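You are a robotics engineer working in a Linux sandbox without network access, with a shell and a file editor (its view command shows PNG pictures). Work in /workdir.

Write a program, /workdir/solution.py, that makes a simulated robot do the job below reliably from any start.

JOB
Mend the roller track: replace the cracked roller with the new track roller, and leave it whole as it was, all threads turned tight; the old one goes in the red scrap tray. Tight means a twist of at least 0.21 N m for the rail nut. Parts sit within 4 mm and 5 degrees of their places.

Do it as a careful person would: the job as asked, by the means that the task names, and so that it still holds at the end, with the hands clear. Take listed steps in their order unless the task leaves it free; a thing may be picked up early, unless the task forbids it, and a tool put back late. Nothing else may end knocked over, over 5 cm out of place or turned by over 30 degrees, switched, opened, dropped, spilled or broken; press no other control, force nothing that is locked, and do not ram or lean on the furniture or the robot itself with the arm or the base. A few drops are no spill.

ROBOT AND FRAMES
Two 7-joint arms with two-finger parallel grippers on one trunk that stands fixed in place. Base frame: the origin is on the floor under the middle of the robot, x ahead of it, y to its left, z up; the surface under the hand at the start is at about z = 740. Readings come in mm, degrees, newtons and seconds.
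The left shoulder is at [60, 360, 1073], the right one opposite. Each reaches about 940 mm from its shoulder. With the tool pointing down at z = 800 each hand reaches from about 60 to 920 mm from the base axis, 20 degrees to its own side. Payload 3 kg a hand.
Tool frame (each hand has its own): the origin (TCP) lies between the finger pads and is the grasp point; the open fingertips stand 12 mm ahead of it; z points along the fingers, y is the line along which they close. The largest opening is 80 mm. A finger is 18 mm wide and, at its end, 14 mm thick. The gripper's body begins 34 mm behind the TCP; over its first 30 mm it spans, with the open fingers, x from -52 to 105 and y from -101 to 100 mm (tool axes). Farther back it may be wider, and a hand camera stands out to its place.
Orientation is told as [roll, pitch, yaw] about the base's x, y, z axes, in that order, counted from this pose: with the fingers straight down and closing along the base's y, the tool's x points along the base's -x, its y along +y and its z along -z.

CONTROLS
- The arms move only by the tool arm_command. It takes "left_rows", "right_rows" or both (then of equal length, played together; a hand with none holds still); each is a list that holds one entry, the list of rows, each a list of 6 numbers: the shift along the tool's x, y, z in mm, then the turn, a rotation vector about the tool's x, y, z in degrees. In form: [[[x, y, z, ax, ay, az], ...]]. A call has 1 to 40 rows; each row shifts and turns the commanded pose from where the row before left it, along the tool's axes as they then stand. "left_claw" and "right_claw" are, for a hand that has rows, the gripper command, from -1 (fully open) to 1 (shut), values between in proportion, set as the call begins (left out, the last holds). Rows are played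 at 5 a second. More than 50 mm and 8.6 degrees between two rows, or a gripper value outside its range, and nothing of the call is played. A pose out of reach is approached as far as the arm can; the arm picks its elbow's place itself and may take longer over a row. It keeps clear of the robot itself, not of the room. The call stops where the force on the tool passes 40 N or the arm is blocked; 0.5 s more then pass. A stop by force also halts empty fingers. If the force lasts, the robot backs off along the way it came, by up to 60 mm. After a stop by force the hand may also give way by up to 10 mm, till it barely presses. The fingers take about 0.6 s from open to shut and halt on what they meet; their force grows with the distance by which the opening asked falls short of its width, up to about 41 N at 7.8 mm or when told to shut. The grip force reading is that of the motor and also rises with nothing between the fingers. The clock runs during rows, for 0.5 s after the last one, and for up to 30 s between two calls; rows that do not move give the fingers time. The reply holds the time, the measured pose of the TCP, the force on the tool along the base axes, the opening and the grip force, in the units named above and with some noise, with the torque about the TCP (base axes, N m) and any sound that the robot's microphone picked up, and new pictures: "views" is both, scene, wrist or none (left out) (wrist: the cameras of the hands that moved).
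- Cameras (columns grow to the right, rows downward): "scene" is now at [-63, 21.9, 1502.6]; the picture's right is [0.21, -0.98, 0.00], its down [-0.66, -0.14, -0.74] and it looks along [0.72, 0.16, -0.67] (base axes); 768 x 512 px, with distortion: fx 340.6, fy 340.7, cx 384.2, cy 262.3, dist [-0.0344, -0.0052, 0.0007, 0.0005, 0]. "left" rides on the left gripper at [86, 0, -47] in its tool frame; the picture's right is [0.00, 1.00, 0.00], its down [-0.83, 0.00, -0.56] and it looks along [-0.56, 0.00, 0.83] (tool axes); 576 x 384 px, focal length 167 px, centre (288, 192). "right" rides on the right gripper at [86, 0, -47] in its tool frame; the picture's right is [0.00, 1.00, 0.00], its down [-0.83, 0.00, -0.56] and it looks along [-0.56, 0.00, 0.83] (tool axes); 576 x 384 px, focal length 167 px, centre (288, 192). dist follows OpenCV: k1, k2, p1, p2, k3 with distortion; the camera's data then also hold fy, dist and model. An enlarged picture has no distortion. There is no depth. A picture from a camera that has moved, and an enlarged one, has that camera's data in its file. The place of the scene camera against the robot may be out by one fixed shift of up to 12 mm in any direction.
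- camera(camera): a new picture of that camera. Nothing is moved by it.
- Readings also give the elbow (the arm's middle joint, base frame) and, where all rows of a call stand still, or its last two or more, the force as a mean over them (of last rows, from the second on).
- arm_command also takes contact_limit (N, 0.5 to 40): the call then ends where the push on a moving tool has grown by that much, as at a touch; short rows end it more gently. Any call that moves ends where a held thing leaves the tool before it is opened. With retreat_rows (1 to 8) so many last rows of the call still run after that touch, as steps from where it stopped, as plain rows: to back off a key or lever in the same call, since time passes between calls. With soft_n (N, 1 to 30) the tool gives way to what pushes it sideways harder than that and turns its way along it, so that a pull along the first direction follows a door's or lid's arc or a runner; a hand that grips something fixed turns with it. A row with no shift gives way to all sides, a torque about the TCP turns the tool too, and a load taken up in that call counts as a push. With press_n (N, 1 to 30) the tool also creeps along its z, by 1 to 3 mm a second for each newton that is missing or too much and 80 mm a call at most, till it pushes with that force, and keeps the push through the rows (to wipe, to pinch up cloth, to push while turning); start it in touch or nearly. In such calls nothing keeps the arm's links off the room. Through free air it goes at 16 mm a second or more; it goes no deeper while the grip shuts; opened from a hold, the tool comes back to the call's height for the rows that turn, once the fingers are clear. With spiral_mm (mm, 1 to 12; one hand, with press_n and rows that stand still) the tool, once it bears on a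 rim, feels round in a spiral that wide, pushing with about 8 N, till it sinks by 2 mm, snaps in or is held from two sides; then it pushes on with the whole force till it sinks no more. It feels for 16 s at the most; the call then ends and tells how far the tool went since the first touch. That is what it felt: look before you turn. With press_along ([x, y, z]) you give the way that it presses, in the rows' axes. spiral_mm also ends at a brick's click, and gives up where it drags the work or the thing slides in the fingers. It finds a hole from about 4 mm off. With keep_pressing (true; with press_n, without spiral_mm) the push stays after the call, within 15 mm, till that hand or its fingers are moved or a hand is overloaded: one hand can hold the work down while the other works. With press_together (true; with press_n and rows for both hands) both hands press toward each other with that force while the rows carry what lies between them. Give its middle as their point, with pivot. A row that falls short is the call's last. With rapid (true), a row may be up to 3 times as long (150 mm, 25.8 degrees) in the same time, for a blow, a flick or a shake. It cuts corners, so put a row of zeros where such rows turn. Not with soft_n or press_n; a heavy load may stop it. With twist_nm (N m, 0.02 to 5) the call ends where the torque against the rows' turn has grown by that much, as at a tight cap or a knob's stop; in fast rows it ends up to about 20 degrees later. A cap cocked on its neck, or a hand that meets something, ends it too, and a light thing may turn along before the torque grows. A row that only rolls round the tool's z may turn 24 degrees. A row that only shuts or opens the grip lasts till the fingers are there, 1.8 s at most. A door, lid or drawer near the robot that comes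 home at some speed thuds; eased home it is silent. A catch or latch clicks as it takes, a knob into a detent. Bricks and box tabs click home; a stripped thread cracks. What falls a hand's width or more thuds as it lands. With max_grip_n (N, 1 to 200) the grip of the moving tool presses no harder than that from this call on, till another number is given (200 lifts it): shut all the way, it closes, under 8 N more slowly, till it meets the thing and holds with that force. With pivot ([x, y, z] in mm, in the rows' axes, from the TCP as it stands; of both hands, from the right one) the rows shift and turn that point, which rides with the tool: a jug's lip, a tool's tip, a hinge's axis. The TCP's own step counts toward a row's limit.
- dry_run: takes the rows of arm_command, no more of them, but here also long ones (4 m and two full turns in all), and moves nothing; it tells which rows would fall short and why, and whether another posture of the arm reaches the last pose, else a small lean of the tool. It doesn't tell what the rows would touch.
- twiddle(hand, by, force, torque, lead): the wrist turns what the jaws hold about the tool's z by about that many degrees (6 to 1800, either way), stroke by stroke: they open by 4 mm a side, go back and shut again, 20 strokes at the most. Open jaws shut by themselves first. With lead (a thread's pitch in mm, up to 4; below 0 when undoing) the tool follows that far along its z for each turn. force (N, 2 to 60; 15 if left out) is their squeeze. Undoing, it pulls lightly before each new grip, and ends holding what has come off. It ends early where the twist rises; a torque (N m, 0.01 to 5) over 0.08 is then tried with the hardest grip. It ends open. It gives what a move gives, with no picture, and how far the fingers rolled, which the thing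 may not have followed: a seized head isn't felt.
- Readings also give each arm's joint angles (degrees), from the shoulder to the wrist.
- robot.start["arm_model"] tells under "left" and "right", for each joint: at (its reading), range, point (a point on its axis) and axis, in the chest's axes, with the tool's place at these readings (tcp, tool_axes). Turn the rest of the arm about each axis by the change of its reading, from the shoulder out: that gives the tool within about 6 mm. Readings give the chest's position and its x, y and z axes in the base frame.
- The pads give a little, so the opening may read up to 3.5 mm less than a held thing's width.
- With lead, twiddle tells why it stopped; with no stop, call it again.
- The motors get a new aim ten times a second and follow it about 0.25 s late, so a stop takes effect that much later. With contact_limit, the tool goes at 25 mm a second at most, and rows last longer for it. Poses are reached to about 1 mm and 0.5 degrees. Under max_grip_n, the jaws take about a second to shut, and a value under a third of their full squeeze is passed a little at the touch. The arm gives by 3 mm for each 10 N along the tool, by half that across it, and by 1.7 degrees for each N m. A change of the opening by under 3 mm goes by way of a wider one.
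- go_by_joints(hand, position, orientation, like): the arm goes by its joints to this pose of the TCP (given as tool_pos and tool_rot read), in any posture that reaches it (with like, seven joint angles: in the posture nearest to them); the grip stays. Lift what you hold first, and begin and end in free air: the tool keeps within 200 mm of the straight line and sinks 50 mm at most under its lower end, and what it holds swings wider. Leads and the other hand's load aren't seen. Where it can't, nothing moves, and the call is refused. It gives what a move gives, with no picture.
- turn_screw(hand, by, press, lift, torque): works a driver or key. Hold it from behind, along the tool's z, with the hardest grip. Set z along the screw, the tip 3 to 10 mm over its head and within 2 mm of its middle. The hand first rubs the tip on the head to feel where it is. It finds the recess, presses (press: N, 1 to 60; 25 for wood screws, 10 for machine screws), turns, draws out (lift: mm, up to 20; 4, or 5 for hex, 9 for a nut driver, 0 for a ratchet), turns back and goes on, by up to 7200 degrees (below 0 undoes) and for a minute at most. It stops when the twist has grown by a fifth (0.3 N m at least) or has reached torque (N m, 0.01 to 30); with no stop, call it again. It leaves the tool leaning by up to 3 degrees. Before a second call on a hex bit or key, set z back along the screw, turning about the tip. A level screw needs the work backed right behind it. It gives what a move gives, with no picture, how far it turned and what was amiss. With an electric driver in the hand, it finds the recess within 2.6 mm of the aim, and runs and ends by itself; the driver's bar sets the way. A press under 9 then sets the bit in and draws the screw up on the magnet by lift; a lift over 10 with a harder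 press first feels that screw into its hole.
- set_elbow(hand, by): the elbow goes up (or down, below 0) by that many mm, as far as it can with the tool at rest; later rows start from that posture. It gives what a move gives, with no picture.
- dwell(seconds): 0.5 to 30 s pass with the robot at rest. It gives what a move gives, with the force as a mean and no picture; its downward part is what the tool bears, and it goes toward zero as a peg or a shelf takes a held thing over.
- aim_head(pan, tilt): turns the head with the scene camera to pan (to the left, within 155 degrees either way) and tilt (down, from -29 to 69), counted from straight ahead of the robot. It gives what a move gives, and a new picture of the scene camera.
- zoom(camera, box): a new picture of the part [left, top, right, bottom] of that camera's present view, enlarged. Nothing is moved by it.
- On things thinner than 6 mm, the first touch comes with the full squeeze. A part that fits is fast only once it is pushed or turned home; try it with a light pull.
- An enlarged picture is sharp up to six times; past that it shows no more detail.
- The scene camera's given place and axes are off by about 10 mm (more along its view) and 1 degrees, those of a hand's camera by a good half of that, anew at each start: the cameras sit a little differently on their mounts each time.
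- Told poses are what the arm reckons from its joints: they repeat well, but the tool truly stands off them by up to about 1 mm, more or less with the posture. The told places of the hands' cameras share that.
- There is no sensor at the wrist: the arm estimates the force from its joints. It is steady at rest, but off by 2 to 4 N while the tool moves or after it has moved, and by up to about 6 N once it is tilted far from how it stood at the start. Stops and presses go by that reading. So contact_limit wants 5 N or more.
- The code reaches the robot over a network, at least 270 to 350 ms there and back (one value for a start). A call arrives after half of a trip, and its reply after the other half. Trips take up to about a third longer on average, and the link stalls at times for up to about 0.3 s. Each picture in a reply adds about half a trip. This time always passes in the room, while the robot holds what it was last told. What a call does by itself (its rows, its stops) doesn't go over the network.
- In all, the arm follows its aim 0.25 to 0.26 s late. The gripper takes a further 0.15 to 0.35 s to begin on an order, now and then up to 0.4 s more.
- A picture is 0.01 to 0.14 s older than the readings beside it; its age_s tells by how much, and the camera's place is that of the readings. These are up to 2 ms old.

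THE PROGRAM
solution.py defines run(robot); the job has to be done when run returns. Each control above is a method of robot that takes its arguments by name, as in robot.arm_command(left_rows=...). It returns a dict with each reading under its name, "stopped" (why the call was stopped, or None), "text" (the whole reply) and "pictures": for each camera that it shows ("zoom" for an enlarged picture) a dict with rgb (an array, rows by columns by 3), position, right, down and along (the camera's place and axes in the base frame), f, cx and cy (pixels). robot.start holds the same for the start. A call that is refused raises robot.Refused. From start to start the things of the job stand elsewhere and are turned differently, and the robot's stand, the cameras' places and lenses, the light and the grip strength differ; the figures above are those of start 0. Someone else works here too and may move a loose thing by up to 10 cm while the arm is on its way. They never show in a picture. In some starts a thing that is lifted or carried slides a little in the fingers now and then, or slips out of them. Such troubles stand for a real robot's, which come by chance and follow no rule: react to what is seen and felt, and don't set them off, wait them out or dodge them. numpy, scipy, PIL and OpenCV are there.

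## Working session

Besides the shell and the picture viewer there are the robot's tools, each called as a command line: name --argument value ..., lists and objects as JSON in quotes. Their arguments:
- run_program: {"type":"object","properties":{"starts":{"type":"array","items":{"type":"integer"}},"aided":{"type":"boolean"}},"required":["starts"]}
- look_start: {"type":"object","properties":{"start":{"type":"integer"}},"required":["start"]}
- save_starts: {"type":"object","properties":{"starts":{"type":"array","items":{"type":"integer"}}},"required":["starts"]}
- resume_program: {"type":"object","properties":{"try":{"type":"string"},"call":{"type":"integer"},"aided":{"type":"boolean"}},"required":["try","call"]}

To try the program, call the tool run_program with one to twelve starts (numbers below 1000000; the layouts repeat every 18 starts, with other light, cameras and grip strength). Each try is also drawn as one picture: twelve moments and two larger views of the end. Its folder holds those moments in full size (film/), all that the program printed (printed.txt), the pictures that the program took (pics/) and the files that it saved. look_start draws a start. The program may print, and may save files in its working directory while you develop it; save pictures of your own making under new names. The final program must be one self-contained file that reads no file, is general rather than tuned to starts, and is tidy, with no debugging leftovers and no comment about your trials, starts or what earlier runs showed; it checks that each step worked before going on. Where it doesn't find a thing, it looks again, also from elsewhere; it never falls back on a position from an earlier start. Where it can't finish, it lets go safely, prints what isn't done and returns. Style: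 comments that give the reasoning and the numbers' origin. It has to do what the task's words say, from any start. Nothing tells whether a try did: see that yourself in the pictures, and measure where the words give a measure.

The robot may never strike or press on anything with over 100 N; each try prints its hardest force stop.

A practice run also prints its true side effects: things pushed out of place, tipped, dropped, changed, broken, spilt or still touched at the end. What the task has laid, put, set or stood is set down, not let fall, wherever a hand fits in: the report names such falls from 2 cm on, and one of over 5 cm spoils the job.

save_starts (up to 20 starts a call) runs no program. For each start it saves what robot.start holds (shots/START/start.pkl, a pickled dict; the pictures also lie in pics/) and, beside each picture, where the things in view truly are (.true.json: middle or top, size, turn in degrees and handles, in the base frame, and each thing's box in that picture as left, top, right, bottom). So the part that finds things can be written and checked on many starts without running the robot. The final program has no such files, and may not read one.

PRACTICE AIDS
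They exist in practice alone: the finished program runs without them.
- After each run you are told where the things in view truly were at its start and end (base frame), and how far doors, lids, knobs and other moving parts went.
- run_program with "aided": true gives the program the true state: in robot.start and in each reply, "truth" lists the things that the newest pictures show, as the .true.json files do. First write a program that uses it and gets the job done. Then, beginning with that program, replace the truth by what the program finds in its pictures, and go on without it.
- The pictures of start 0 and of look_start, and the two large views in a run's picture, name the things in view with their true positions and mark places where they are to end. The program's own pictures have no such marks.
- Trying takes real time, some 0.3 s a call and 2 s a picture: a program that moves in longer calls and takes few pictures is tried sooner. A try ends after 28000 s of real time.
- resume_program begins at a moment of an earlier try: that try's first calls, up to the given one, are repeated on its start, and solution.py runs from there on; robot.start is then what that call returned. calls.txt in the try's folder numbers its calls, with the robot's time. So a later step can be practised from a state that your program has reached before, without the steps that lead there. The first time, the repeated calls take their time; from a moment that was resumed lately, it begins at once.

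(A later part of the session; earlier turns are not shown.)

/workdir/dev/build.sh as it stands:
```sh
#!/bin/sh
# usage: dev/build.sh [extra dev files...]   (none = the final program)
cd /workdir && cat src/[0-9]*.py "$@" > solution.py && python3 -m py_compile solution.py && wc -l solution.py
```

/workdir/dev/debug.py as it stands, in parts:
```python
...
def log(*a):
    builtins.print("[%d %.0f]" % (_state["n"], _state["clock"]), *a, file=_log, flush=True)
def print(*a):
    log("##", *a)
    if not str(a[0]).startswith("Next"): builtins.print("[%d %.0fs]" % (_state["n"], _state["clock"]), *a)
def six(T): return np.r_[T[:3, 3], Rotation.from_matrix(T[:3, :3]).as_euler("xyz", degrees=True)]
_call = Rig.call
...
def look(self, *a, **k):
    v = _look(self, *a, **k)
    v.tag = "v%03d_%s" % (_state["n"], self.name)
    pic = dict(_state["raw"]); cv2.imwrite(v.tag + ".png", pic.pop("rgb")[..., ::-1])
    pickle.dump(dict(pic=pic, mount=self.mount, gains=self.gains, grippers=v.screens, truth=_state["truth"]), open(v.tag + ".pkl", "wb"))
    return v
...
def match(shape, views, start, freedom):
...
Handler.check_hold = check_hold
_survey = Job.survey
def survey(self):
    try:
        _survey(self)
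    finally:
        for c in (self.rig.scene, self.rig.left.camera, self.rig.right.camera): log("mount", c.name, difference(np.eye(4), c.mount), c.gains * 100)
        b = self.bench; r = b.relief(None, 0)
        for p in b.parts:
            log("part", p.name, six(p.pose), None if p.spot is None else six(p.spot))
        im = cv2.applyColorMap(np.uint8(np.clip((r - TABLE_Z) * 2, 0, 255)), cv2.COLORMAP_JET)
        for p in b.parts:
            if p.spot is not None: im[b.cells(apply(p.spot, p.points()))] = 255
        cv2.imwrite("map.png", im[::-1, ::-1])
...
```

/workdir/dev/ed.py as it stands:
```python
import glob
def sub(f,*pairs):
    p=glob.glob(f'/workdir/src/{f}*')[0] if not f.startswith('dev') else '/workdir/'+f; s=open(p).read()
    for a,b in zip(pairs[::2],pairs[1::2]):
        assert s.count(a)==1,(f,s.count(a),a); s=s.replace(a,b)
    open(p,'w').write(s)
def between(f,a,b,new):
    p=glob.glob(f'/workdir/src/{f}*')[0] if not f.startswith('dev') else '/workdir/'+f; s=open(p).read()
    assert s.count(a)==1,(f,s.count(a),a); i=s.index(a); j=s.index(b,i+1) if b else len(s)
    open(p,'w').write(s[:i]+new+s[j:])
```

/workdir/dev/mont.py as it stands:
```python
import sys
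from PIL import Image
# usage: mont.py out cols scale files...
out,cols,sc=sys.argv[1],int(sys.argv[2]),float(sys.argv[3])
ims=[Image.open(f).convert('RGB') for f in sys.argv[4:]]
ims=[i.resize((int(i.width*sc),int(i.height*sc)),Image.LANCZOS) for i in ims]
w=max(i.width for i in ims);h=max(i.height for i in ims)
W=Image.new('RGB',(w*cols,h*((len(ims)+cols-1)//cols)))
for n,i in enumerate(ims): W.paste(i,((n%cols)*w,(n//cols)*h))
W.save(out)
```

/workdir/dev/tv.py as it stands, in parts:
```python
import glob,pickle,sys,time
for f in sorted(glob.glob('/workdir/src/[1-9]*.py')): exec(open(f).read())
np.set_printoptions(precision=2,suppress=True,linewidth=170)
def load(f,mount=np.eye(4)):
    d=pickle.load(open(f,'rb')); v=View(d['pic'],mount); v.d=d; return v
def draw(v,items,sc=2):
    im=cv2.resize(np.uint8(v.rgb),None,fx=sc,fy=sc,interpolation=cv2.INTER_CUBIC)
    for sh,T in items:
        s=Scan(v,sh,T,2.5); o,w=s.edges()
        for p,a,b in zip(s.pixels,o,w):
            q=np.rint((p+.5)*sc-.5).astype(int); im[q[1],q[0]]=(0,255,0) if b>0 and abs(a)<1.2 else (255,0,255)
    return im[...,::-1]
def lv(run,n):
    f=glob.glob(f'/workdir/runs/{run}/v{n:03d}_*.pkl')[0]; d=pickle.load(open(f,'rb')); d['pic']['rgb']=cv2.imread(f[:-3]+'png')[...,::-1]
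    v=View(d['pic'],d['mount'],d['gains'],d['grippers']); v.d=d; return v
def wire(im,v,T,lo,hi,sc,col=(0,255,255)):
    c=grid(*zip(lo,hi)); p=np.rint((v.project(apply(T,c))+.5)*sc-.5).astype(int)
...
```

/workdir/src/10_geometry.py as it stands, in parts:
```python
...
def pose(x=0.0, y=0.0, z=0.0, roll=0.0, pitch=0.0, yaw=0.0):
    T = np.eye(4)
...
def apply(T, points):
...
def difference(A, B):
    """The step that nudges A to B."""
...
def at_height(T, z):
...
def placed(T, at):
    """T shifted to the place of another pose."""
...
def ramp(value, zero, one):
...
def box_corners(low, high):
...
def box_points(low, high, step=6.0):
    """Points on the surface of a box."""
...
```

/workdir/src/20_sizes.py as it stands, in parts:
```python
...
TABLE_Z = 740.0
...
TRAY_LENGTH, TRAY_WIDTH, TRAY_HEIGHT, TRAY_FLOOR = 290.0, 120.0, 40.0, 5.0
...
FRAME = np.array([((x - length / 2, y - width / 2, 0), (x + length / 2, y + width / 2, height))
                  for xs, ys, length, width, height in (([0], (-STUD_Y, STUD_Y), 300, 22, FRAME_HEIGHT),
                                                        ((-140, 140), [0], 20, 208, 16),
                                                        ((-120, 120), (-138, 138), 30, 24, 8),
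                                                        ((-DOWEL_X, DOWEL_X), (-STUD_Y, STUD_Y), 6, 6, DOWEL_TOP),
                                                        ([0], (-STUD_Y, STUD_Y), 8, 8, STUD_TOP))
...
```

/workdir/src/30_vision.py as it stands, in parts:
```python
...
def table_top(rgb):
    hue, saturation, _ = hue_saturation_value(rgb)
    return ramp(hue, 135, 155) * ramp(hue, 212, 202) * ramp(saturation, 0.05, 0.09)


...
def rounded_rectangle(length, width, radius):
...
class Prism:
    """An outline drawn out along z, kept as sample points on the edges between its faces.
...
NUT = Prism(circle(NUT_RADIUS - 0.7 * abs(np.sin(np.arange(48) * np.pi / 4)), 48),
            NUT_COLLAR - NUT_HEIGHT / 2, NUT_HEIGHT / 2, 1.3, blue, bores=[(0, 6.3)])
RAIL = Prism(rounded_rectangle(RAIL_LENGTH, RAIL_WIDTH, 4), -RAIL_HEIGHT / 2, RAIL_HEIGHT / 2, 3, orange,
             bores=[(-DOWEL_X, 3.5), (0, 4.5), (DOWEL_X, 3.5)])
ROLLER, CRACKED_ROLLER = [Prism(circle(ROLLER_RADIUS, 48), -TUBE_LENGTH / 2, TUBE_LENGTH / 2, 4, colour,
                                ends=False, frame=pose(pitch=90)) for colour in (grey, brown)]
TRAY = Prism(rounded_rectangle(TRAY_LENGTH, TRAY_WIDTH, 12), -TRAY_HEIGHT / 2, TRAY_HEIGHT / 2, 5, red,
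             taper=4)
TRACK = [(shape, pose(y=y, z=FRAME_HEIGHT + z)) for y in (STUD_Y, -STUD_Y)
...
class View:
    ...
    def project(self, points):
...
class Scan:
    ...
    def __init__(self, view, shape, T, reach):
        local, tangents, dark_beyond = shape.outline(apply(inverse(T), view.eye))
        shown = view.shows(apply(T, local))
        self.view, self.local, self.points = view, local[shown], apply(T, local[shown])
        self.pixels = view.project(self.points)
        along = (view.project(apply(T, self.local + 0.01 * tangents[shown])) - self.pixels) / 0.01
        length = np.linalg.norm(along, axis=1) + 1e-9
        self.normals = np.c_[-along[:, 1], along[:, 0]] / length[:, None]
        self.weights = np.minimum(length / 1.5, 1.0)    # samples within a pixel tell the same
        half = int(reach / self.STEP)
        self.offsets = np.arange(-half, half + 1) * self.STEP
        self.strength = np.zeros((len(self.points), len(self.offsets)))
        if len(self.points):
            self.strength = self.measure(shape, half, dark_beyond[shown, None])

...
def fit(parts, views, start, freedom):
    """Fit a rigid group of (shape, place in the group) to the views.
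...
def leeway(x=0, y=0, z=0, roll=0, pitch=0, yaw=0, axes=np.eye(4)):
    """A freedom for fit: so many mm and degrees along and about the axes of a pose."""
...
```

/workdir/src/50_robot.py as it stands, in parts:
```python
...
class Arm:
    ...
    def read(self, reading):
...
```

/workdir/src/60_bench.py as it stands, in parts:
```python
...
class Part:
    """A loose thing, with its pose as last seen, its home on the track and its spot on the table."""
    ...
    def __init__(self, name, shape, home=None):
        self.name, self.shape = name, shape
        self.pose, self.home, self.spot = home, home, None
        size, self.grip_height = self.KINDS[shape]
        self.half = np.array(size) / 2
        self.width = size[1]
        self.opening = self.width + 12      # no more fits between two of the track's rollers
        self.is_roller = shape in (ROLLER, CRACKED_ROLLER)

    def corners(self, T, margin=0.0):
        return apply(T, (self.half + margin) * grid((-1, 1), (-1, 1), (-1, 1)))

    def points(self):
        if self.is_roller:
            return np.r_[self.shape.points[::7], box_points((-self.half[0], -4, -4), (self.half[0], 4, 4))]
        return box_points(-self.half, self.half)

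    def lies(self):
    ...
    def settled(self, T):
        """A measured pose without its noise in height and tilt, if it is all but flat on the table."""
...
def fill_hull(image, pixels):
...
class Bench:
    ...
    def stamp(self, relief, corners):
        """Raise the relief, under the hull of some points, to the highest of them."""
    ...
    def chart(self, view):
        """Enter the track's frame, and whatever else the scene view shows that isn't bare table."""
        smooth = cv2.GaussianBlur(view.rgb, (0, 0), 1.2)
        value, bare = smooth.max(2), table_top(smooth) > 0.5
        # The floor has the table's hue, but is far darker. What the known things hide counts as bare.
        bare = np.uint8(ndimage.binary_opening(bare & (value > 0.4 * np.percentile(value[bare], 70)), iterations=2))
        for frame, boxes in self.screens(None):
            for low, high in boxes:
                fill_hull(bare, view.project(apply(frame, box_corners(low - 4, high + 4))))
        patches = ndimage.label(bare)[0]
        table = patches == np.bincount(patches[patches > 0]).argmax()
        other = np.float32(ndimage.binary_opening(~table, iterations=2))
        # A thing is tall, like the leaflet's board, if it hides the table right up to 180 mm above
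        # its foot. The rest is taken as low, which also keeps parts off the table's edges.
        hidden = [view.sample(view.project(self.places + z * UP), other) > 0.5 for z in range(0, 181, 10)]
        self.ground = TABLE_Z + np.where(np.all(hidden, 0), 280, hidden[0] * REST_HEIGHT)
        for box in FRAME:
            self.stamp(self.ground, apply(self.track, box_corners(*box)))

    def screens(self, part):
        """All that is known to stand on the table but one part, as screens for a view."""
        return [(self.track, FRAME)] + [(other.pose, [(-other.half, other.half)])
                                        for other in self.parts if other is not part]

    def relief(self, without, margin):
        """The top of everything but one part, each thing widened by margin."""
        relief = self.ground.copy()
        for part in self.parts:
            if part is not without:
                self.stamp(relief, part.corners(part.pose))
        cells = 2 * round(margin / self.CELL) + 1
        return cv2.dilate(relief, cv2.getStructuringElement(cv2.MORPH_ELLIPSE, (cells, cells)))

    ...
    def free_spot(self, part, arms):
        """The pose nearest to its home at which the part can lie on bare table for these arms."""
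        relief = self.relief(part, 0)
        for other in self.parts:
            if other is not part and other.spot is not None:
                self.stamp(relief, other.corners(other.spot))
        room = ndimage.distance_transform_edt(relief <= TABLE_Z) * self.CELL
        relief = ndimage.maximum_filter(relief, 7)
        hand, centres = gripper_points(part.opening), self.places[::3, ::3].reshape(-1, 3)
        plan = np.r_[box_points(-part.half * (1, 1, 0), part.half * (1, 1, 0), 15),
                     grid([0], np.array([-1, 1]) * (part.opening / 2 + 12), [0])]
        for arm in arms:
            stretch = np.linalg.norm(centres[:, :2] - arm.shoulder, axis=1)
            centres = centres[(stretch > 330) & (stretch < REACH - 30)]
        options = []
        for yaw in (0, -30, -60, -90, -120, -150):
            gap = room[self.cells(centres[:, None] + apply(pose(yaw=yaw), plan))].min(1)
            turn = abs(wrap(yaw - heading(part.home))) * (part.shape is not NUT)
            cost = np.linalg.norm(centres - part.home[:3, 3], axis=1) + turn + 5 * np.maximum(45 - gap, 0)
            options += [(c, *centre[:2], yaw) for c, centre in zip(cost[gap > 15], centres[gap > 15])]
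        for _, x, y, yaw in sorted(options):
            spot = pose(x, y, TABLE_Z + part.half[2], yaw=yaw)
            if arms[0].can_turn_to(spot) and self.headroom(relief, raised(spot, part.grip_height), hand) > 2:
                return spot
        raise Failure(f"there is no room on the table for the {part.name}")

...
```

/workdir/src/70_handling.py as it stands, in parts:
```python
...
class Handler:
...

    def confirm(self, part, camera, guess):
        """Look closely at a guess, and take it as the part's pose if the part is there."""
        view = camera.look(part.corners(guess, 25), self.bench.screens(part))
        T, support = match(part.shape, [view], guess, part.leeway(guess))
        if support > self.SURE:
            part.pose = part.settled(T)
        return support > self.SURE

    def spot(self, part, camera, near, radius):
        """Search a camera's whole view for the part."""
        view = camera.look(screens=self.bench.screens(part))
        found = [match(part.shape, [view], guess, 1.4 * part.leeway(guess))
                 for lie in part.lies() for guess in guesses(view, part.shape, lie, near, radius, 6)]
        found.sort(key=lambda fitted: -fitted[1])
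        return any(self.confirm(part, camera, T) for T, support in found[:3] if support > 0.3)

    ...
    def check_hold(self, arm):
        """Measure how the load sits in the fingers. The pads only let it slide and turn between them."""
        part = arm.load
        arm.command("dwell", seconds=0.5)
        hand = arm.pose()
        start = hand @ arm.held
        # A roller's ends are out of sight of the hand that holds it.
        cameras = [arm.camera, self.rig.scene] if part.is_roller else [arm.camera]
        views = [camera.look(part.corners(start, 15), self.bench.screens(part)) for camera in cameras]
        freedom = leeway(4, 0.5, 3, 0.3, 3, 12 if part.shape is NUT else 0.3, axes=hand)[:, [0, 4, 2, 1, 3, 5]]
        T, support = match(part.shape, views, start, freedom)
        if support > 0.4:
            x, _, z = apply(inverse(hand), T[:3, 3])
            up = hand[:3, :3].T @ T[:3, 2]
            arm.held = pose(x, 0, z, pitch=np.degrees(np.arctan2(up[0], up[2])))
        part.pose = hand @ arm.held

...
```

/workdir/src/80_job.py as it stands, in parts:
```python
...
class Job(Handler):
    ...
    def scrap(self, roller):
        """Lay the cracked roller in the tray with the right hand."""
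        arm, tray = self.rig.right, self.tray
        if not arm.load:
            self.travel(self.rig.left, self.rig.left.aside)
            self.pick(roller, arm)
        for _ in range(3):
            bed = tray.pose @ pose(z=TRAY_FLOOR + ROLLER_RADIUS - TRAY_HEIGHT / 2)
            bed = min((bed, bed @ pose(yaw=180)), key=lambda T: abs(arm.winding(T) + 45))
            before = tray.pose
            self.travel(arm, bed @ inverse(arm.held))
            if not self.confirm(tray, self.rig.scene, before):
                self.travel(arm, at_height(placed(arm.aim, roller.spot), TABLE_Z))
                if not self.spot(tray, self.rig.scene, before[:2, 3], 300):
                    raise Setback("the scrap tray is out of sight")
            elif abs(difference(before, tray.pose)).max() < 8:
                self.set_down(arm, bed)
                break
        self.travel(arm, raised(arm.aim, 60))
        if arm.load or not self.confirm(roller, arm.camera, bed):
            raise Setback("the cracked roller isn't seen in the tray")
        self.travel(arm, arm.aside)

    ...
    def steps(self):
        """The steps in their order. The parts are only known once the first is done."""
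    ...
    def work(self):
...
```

```bash
cd /workdir; cat > dev/lg.sh <<'EOF'
#!/bin/sh
# dev/lg.sh run from to [grep pattern]
awk -v a=$2 -v b=$3 '{n=substr($1,2)+0} n>=a&&n<=b' /workdir/runs/$1/log.txt | grep -E "${4:-.}" | sed -E "s/, / /g; s/ +/ /g; s/'//g; s/(left|right)_//g; s/arm_com //; s/-0\. /0 /g; s/\. / /g; s/\.0([] ])/\1/g; s/ from \[[^]]*\]//; s/contact_limit/cl/" | cut -c1-${W:-200}
EOF
chmod +x dev/lg.sh; dev/lg.sh 017_start0 26 162 "match|held|##"; dev/lg.sh 017_start5 148 153 "match|held|##"; python3 dev/mont.py dev/v.png 3 0.8 $(ls runs/017_start0/v*.png | tail -4 | sed -n '1p;2p;4p') runs/017_start5/v15[0-4]*.png; ls runs/017_start5/v15[0-4]*.png
```

```text
[26 52] ## Next: take off the left nut.
[28 66] match rail nut [v028_left] 0.81 [739.3 314.5 839.1 0 0 -0.4] TRUE [740 315 839] yaw -90 tilt 0
[54 164] match rail nut [v054_left] 0.53 [704.8 389.2 762 0.3 -0.6 -99.6] TRUE [705 389 761] yaw -130 tilt 0
[54 164] held left nut [-0.7 -7.9 -0.5]
[58 171] ## Next: take off the right nut.
[60 177] match rail nut [v060_left] 0.77 [739.3 84.4 838.7 0 0 0 ] TRUE [740 85 839] yaw -90 tilt 0
[86 278] match rail nut [v086_left] 0.47 [ 463.7 2.3 756 0.3 -0.5 -164.8] TRUE [464 2 755] yaw -134 tilt 1
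[86 278] held right nut [-0.5 -8.1 -0.6]
[90 285] ## Next: take off the left rail.
[92 292] match guide rail [v092_left] 1.00 [739.2 314 810.9 0 0.4 -0.1] TRUE [740 315 810] yaw -90 tilt 0
[97 300] match guide rail [v097_left] 0.44 [739.3 313.7 810.2 0.1 0.1 -0.1] TRUE [740 314 810] yaw -90 tilt 0
[97 300] held left rail [0 -8 -0.]
[101 312] match guide rail [v101_left] 0.55 [741 515.1 770 0.1 0.1 -60 ] TRUE [741 516 770] yaw -150 tilt 0
[101 312] held left rail [0 -7.9 0.2]
[105 319] ## Next: take off the right rail.
[107 326] match guide rail [v107_left] 0.99 [739 84.3 810.5 0 0.3 -0.1] TRUE [740 85 810] yaw -90 tilt 0
[112 334] match guide rail [v112_left] 0.39 [739.1 84.3 810.1 -0.1 0.2 -0.1] TRUE [740 85 810] yaw -90 tilt 0
[112 334] held right rail [ 1 -8 0.]
[116 345] match guide rail [v116_left] 0.35 [677.6 -34.6 769.5 0.1 0.2 0 ] TRUE [679 -34 769] yaw -90 tilt 0
[116 345] held right rail [ 1 -8 0.]
[120 352] ## Next: take off the cracked roller.
[122 360] match cracked roller [v122_left] 0.84 [701.8 200.1 785.3 0 0 -90.1] TRUE [702 200 785] yaw -90 tilt 0
[128 368] match cracked roller [v127_left v128_scene] 0.92 [701.7 199 785.1 -0.1 -0.1 -90 ] TRUE [702 200 785] yaw -90 tilt 0
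[128 368] held cracked roller [ 1.6 -0.8 0 ]
[133 377] match cracked roller [v132_left v133_scene] 0.81 [489.4 201.1 785.8 -0.1 -0.1 -90.4] TRUE [490 202 785] yaw -90 tilt 0
[133 377] held cracked roller [ 1.3 -1 0 ]
[137 384] ## Next: lay the cracked roller in the tray.
[142 406] match cracked roller [v142_right] 0.94 [490.1 199.3 764.9 0.4 -0.4 -90 ] TRUE [490 200 765] yaw -90 tilt 0
[148 415] match cracked roller [v147_right v148_scene] 0.91 [491.5 199.6 764.8 -0.2 0.2 89.8] TRUE [492 200 765] yaw -90 tilt 1
[148 415] held cracked roller [-0.1 -1.7 0.3]
[151 429] match red scrap tray [v151_scene] 0.60 [ 738.3 -170.2 760 0 0 0.4] TRUE [740 -170 760] yaw -90 tilt 0
[155 432] match cracked roller [v154_right v155_scene] 0.76 [ 735.4 -171 815.6 -0.1 0.8 0.6] TRUE [740 -171 814] yaw -180 tilt 1
[155 432] held cracked roller [-3.7 -0.4 0.9]
[161 442] match cracked roller [v161_right] 0.00 [ 741.2 -170.3 769.7 0 -0.1 0 ] TRUE [743 -170 770] yaw -180 tilt 0
[161 442] ## Setback: the cracked roller isnt seen in the tray.
[162 444] ## Not done: the hand doesnt fit round the cracked roller.
[150 442] match red scrap tray [v150_scene] 0.55 [ 739.3 -218.6 760 0 0 0.9] TRUE [740 -220 760] yaw -90 tilt 0
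[153 453] ## Setback: the scrap tray is out of sight.
runs/017_start5/v150_scene.png
runs/017_start5/v153_scene.png
```

View /workdir/dev/v.png

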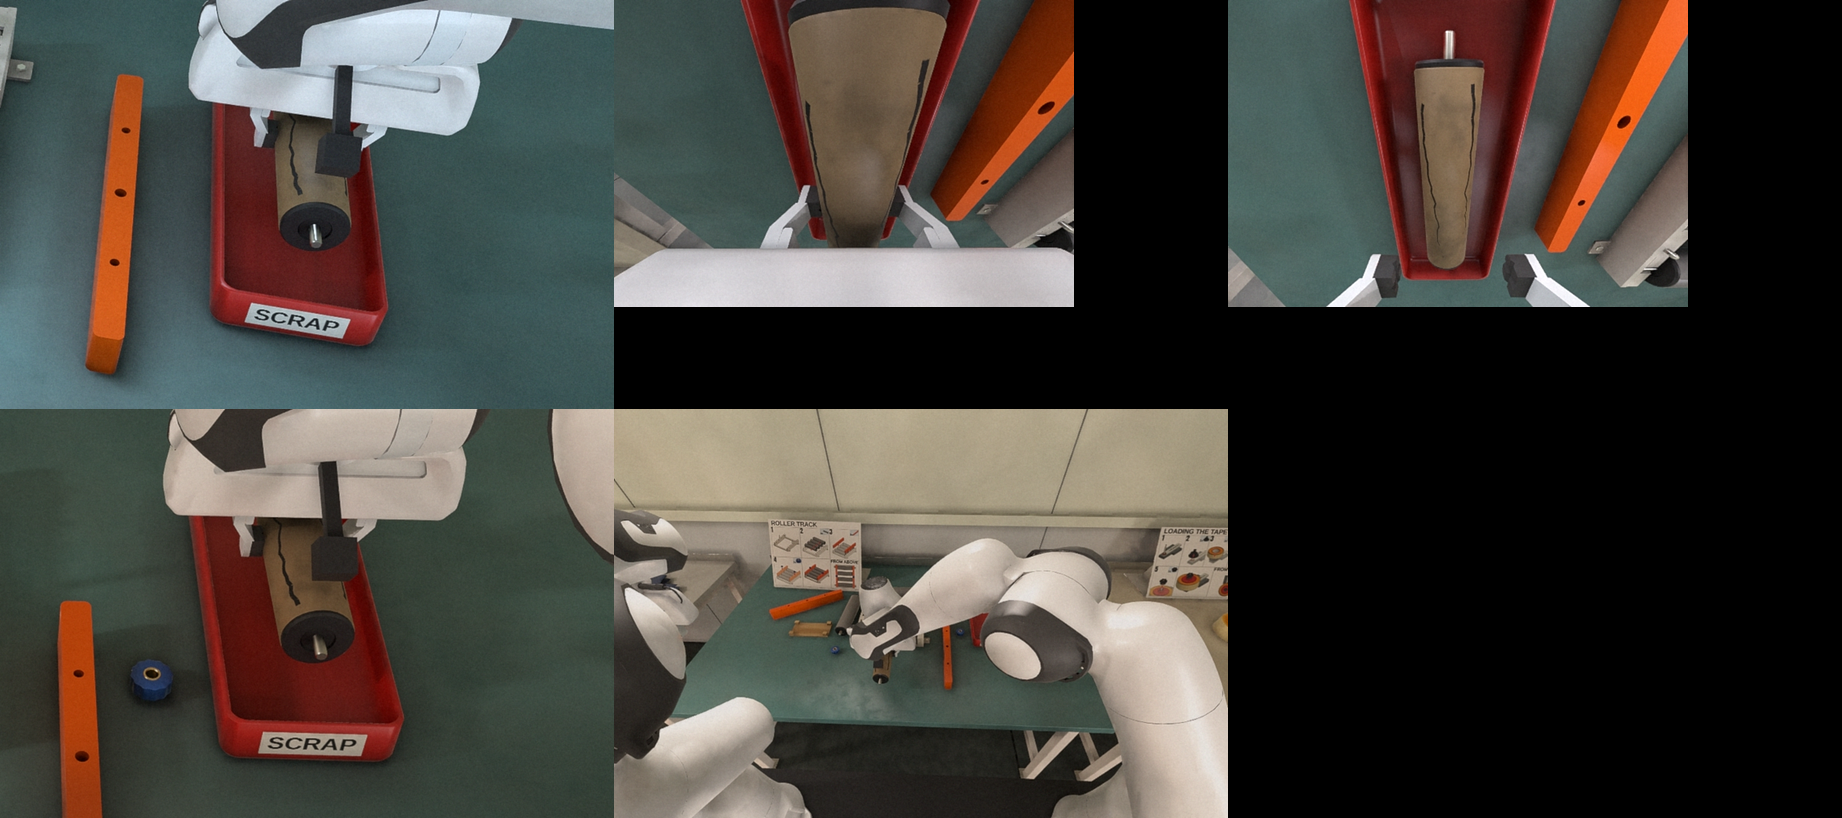

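```bash
cd /workdir && cat > dev/t8.py <<'EOF'
exec(open('/workdir/dev/tv.py').read())
r='017_start0'; ims=[]
for n,sh,T in ((54,NUT,pose(704.8,389.2,762,.3,-.6,-99.6)),(112,RAIL,pose(739.1,84.3,810.1,-.1,.2,-.1))):
    v=lv(r,n); ims.append(draw(v,[(sh,T)],2)[:,200:950])
cv2.imwrite('dev/v.png',np.hstack(ims))
V=[(lv('017_start0',151),pose(739,-170.5,760)),(lv('017_start5',150),pose(740,-220,760)),(lv('016_start5',24),pose(740,-220,760)),(lv('016_start9',24),pose(740,-120,760))]
for rad in (5,8,12):
  for tp in (0,2,3,4,6):
    for L in (0,1.5):
        sh=Prism(rounded_rectangle(290+L,120+L,rad),-20,20,5,red,taper=tp)
        R=[fit([(sh,np.eye(4))],[v],T,leeway(3,3,yaw=1)) for v,T in V]
        if np.mean([s for _,s in R])>.72: print(rad,tp,L,np.array([s for _,s in R]),*[difference(T,x)[:2] for (x,_),(_,T) in zip(R,V)])
EOF
python3 dev/t8.py
```

```text
5 2 0 [0.8  0.85 0.73 0.64] [ 1.43 -0.01] [1.44 0.24] [1.57 0.19] [2.42 0.85]
5 2 1.5 [0.85 0.8  0.55 0.69] [ 2.21 -0.33] [ 2.21 -0.2 ] [-1.99  0.16] [-0.86  1.  ]
5 3 1.5 [0.78 0.79 0.69 0.73] [1.21 0.37] [1.21 0.57] [1.28 0.67] [2.25 1.48]
8 2 0 [0.86 0.88 0.77 0.66] [ 1.4  -0.07] [1.44 0.23] [1.51 0.17] [2.38 0.76]
8 2 1.5 [0.86 0.83 0.58 0.73] [ 2.15 -0.34] [ 2.21 -0.27] [-2.    0.25] [-0.84  1.01]
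8 3 1.5 [0.84 0.84 0.73 0.76] [1.19 0.38] [1.18 0.56] [-2.02  0.69] [2.17 1.44]
12 2 0 [0.84 0.83 0.78 0.7 ] [ 1.34 -0.05] [1.45 0.25] [-1.35  0.21] [-0.17  0.77]
12 3 1.5 [0.84 0.83 0.75 0.78] [1.12 0.36] [1.17 0.56] [-2.02  0.67] [-0.92  1.45]
```

View /workdir/dev/v.png

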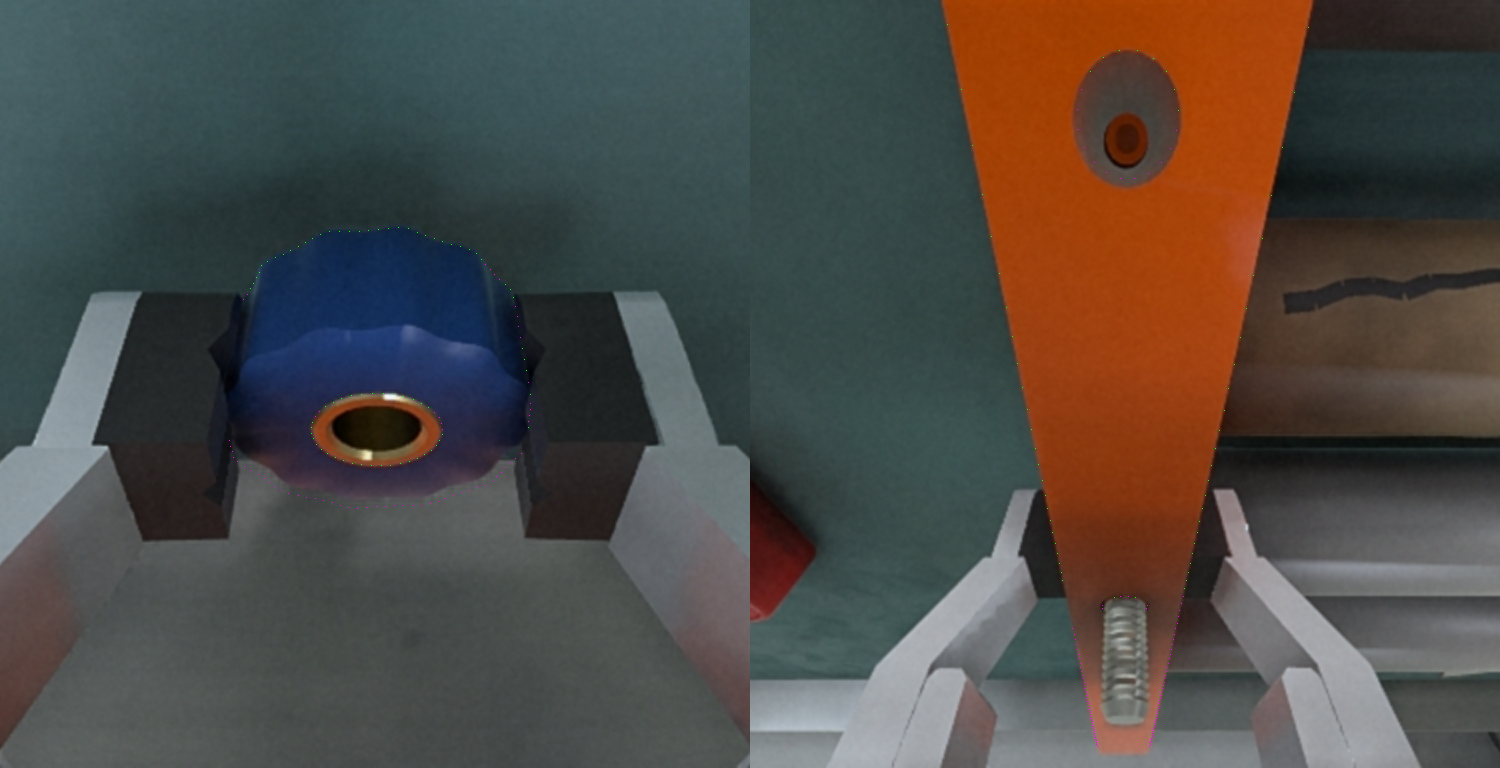

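```bash
cd /workdir && python3 - <<'EOF'
exec(open('/workdir/dev/ed.py').read())
sub('30','TRAY_WIDTH, 12), -TRAY_HEIGHT / 2, TRAY_HEIGHT / 2, 5, red,\n             taper=4)','TRAY_WIDTH, 10), -TRAY_HEIGHT / 2, TRAY_HEIGHT / 2, 5, red,\n             taper=2)',
'np.minimum(length / 1.5, 1.0)    # samples within a pixel tell the same','np.minimum(length / 2, 2.0)      # samples close together in the picture tell the same',
'ramp(saturation, 0.05, 0.09)','ramp(saturation, 0.08, 0.14)')
sub('60','''        self.is_roller = shape in (ROLLER, CRACKED_ROLLER)
''','''        self.is_roller = shape in (ROLLER, CRACKED_ROLLER)
        x, y, z = self.half
        self.boxes = np.array([(-self.half, self.half)])
        if self.is_roller:      # the tube with its caps, and the axle
            self.boxes = np.array([((-100, -y, -z), (100, y, z)), ((-x, -4, -4), (x, 4, 4))])
        elif shape is TRAY:     # four walls
            self.boxes = np.array([((-x, -y, -z), (x, 4 - y, z)), ((-x, y - 4, -z), (x, y, z)),
                                   ((-x, -y, -z), (4 - x, y, z)), ((x - 4, -y, -z), (x, y, z))])
''','''        if self.is_roller:
            return np.r_[self.shape.points[::7], box_points((-self.half[0], -4, -4), (self.half[0], 4, 4))]
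        return box_points(-self.half, self.half)
''','''        return np.concatenate([box_points(*box) for box in self.boxes])
''','''[(other.pose, [(-other.half, other.half)])
                                        for other in self.parts if other is not part]''','''[(other.pose, other.boxes) for other in self.parts if other is not part]''',
'''                self.stamp(relief, part.corners(part.pose))
''','''                for box in part.boxes:
                    self.stamp(relief, apply(part.pose, box_corners(*box)))
''','''            if other is not part and other.spot is not None:
                self.stamp(relief, other.corners(other.spot))
''','''            for T in (other.pose, other.spot):
                if other is not part and T is not None:
                    self.stamp(relief, other.corners(T))
''','''        for frame, boxes in self.screens(None):
            for low, high in boxes:
                fill_hull(bare, view.project(apply(frame, box_corners(low - 4, high + 4))))
''','''        for low, high in FRAME:
            fill_hull(bare, view.project(apply(self.track, box_corners(low - 4, high + 4))))
        for part in self.parts:
            fill_hull(bare, view.project(part.corners(part.pose, 4)))
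''')
sub('70','if support > 0.4:','if support > 0.3:',
'''        return any(self.confirm(part, camera, T) for T, support in found[:3] if support > 0.3)''','''        return self.confirm(part, camera, *[T for T, support in found[:3] if support > 0.3])''')
between('70','    def confirm(','    def spot(','''    def confirm(self, part, camera, *candidates):
        """Look closely at each candidate, and take the best as the part's pose if it is good."""
        screens = self.bench.screens(part)
        found = [match(part.shape, [camera.look(part.corners(T, 25), screens)], T, part.leeway(T)) for T in candidates]
        T, support = max(found, key=lambda fitted: fitted[1], default=(None, 0.0))
        if support > self.SURE:
            part.pose = part.settled(T)
        return support > self.SURE

''')
sub('80','at_height(placed(arm.aim, roller.spot), TABLE_Z))','at_height(pose(-250, -150) @ arm.aim, TABLE_Z))')
sub('dev/debug.py','''    log("##", *a)
''','''    log("##", *a)
    if str(a[0]).startswith(("Next", "Setback")) and _state["job"] and hasattr(_state["job"], "nuts"): dump(_state["job"])
''','''_survey = Job.survey
''','''_SHAPES = [NUT, RAIL, ROLLER, CRACKED_ROLLER, TRAY]
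class _P(pickle.Pickler):
    def persistent_id(self, o):
        return next((str(i) for i, s in enumerate(_SHAPES) if s is o), None)
class _U(pickle.Unpickler):
    def persistent_load(self, i): return _SHAPES[int(i)]
def dump(j):
    P = j.bench.parts; r = j.rig
    with open("state%03d.pkl" % _state["n"], "wb") as f:
        _P(f).dump(dict(parts=[(p.name, p.shape, p.home, p.pose, p.spot) for p in P], ground=j.bench.ground, track=j.bench.track,
            cams=[(c.mount, c.gains) for c in (r.scene, r.left.camera, r.right.camera)],
            loads=[(P.index(a.load) if a.load else None, a.held) for a in r.arms]))
def restore(robot, run, n):
    d = _U(open("/workdir/runs/%s/state%03d.pkl" % (run, n), "rb")).load()
    class R:
        def __getattr__(s, k): return getattr(robot, k)
    w = R(); w.start = dict(robot.dwell(seconds=0.5))
    w.start["pictures"] = {c: robot.camera(camera=c)["pictures"][c] for c in ("scene", "left", "right")}
    j = Job(w); r = j.rig; _state["n"] = n + 4; _state["job"] = j
    for name, shape, home, T, spot in d["parts"]:
        p = Part(name, shape, home); p.pose, p.spot = T, spot; j.bench.parts.append(p)
    P = j.bench.parts; j.bench.ground, j.bench.track = d["ground"], d["track"]
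    j.rails, j.nuts, j.cracked, j.new, j.tray = P[:2], P[2:4], P[4], P[-2], P[-1]
    for c, (m, g) in zip((r.scene, r.left.camera, r.right.camera), d["cams"]): c.mount, c.gains = m, g
    for a, (i, held) in zip(r.arms, d["loads"]): a.load, a.held = None if i is None else P[i], held
    return j
def resume(robot, run, n, first, last=99):
    j = restore(robot, run, n); steps = list(j.steps())[first:last + 1]; j.steps = lambda: steps; j.work(); print("done")
_survey = Job.survey
''','''def survey(self):
''','''def survey(self):
    _state["job"] = self
''')
EOF
dev/build.sh dev/debug.py
```

```text
1354 solution.py
```

run_program --starts '[19,23,30,33]' --aided true

```text
start 19: the program ran to its end; ended at 101 s after 46 calls; force stops 0; side effects: none; picture: runs/018_start19/film.png
truly, at the start (base frame, mm): track roller middle [678.0, 150.0, 785.0], turned -90.0 degrees; track roller middle [860.0, 457.0, 765.0], turned 67.0 degrees; track roller middle [828.0, 150.0, 785.0], turned -90.0 degrees; track roller middle [903.0, 150.0, 785.0], turned -90.0 degrees; guide rail middle [790.0, 265.0, 810.0], turned -90.0 degrees; guide rail middle [790.0, 35.0, 810.0], turned -90.0 degrees; rail nut middle [790.0, 265.0, 839.0], turned -90.0 degrees; rail nut middle [790.0, 35.0, 839.0], turned -90.0 degrees; cracked roller middle [753.0, 150.0, 785.0], turned -90.0 degrees; red scrap tray top [790.0, -220.0, 745.0], turned -90.0 degrees; red scrap tray middle [790.0, -220.0, 760.0], turned -90.0 degrees
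truly, at the end (base frame, mm): track roller middle [678.0, 150.0, 785.0], turned -90.0 degrees; track roller middle [860.0, 457.0, 765.0], turned 67.0 degrees; track roller middle [828.0, 150.0, 785.0], turned -90.0 degrees; track roller middle [903.0, 150.0, 785.0], turned -90.0 degrees; guide rail middle [790.0, 265.0, 810.0], turned -90.0 degrees; guide rail middle [790.0, 35.0, 810.0], turned -90.0 degrees; rail nut middle [790.0, 265.0, 839.0], turned -90.0 degrees; rail nut middle [790.0, 35.0, 839.0], turned -90.0 degrees; cracked roller middle [753.0, 150.0, 785.0], turned -90.0 degrees; red scrap tray top [790.0, -220.0, 745.0], turned -90.0 degrees; roller rest middle [710.0, 470.0, 749.0], turned -90.0 degrees
[27 56s] Looking for the scrap tray.
[46 100s] Not done: the scrap tray is nowhere to be seen.

start 23: the program ran to its end; ended at 102 s after 47 calls; force stops 0; side effects: none; picture: runs/018_start23/film.png
truly, at the start (base frame, mm): track roller middle [628.0, 150.0, 785.0], turned -90.0 degrees; track roller middle [733.0, 332.0, 765.0], turned -5.0 degrees; track roller middle [778.0, 150.0, 785.0], turned -90.0 degrees; track roller middle [853.0, 150.0, 785.0], turned -90.0 degrees; guide rail middle [740.0, 265.0, 810.0], turned -90.0 degrees; guide rail middle [740.0, 35.0, 810.0], turned -90.0 degrees; rail nut middle [740.0, 265.0, 839.0], turned -90.0 degrees; rail nut middle [740.0, 35.0, 839.0], turned -90.0 degrees; cracked roller middle [703.0, 150.0, 785.0], turned -90.0 degrees; red scrap tray top [740.0, -220.0, 745.0], turned -90.0 degrees; red scrap tray middle [740.0, -220.0, 760.0], turned -90.0 degrees; roller rest middle [660.0, 470.0, 749.0], turned -90.0 degrees
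truly, at the end (base frame, mm): track roller middle [628.0, 150.0, 785.0], turned -90.0 degrees; track roller middle [733.0, 332.0, 765.0], turned -5.0 degrees; track roller middle [778.0, 150.0, 785.0], turned -90.0 degrees; track roller middle [853.0, 150.0, 785.0], turned -90.0 degrees; guide rail middle [740.0, 265.0, 810.0], turned -90.0 degrees; guide rail middle [740.0, 35.0, 810.0], turned -90.0 degrees; rail nut middle [740.0, 265.0, 839.0], turned -90.0 degrees; rail nut middle [740.0, 35.0, 839.0], turned -90.0 degrees; cracked roller middle [703.0, 150.0, 785.0], turned -90.0 degrees; red scrap tray top [740.0, -220.0, 745.0], turned -90.0 degrees; roller rest middle [660.0, 470.0, 749.0], turned -90.0 degrees
[28 56s] Looking for the scrap tray.
[47 102s] Not done: the scrap tray is nowhere to be seen.

start 30: the program ran to its end; ended at 989 s after 282 calls; force stops 0; side effects: rb rail0 is still touched; picture: runs/018_start30/film.png
truly, at the start (base frame, mm): track roller middle [628.0, 200.0, 785.0], turned -90.0 degrees; track roller middle [775.0, 522.0, 771.0], turned -68.0 degrees; track roller middle [778.0, 200.0, 785.0], turned -90.0 degrees; track roller middle [853.0, 200.0, 785.0], turned -90.0 degrees; guide rail middle [740.0, 315.0, 810.0], turned -90.0 degrees; guide rail middle [740.0, 85.0, 810.0], turned -90.0 degrees; rail nut middle [740.0, 315.0, 839.0], turned -90.0 degrees; rail nut middle [740.0, 85.0, 839.0], turned -90.0 degrees; cracked roller middle [703.0, 200.0, 785.0], turned -90.0 degrees; red scrap tray top [740.0, -170.0, 745.0], turned -90.0 degrees; red scrap tray middle [740.0, -170.0, 760.0], turned -90.0 degrees; roller rest middle [775.0, 522.0, 749.0], turned -68.0 degrees
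truly, at the end (base frame, mm): track roller middle [628.0, 200.0, 785.0], turned -90.0 degrees; track roller middle [702.0, 200.0, 785.0], turned -90.0 degrees; track roller middle [778.0, 200.0, 785.0], turned -90.0 degrees; track roller middle [853.0, 200.0, 785.0], turned -90.0 degrees; guide rail middle [745.0, 309.0, 873.0], turned -90.0 degrees; guide rail middle [696.0, -34.0, 760.0], turned -90.0 degrees; rail nut middle [671.0, 524.0, 749.0], turned -137.0 degrees; rail nut middle [471.0, -8.0, 749.0], turned -44.0 degrees; cracked roller middle [740.0, -167.0, 770.0], turned 180.0 degrees; red scrap tray top [740.0, -170.0, 745.0], turned -90.0 degrees; roller rest middle [765.0, 517.0, 749.0], turned -68.0 degrees; leaflet middle [988.0, 592.0, 873.0], turned -82.0 degrees
[27 55s] Looking for the scrap tray.
[161 462s] Looking for the cracked roller.
[231 673s] Setback: the left rail doesn't go home.
[243 735s] Setback: the left rail doesn't go home.
[255 798s] Setback: the left rail doesn't go home.
[268 892s] Setback: the left rail doesn't go home.
[282 989s] Setback: the left rail doesn't go home.
[282 989s] Not done: couldn't fit the left rail.

start 33: the program ran to its end; ended at 999 s after 322 calls; force stops 0; side effects: none; picture: runs/018_start33/film.png
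truly, at the start (base frame, mm): track roller middle [627.0, 150.0, 785.0], turned -90.0 degrees; track roller middle [490.0, 252.0, 765.0], turned 102.0 degrees; track roller middle [777.0, 150.0, 785.0], turned -90.0 degrees; track roller middle [852.0, 150.0, 785.0], turned -90.0 degrees; guide rail middle [740.0, 265.0, 810.0], turned -90.0 degrees; guide rail middle [740.0, 35.0, 810.0], turned -90.0 degrees; rail nut middle [740.0, 265.0, 839.0], turned -90.0 degrees; rail nut middle [740.0, 35.0, 839.0], turned -90.0 degrees; cracked roller middle [702.0, 150.0, 785.0], turned -90.0 degrees; red scrap tray top [740.0, -220.0, 745.0], turned -90.0 degrees; roller rest middle [660.0, 470.0, 749.0], turned -90.0 degrees; red scrap tray middle [740.0, -220.0, 760.0], turned -90.0 degrees
truly, at the end (base frame, mm): track roller middle [627.0, 150.0, 785.0], turned -90.0 degrees; track roller middle [703.0, 150.0, 785.0], turned 90.0 degrees; track roller middle [777.0, 150.0, 785.0], turned -90.0 degrees; track roller middle [853.0, 149.0, 785.0], turned -90.0 degrees; guide rail middle [741.0, 265.0, 810.0], turned -89.0 degrees; guide rail middle [741.0, 35.0, 810.0], turned -90.0 degrees; rail nut middle [740.0, 265.0, 839.0], turned 99.0 degrees; rail nut middle [740.0, 35.0, 839.0], turned -23.0 degrees; cracked roller middle [742.0, -218.0, 770.0], turned -180.0 degrees; red scrap tray top [740.0, -220.0, 745.0], turned -90.0 degrees
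[203 575s] Setback: the left rail doesn't go home.
[322 999s] The track is mended.
```

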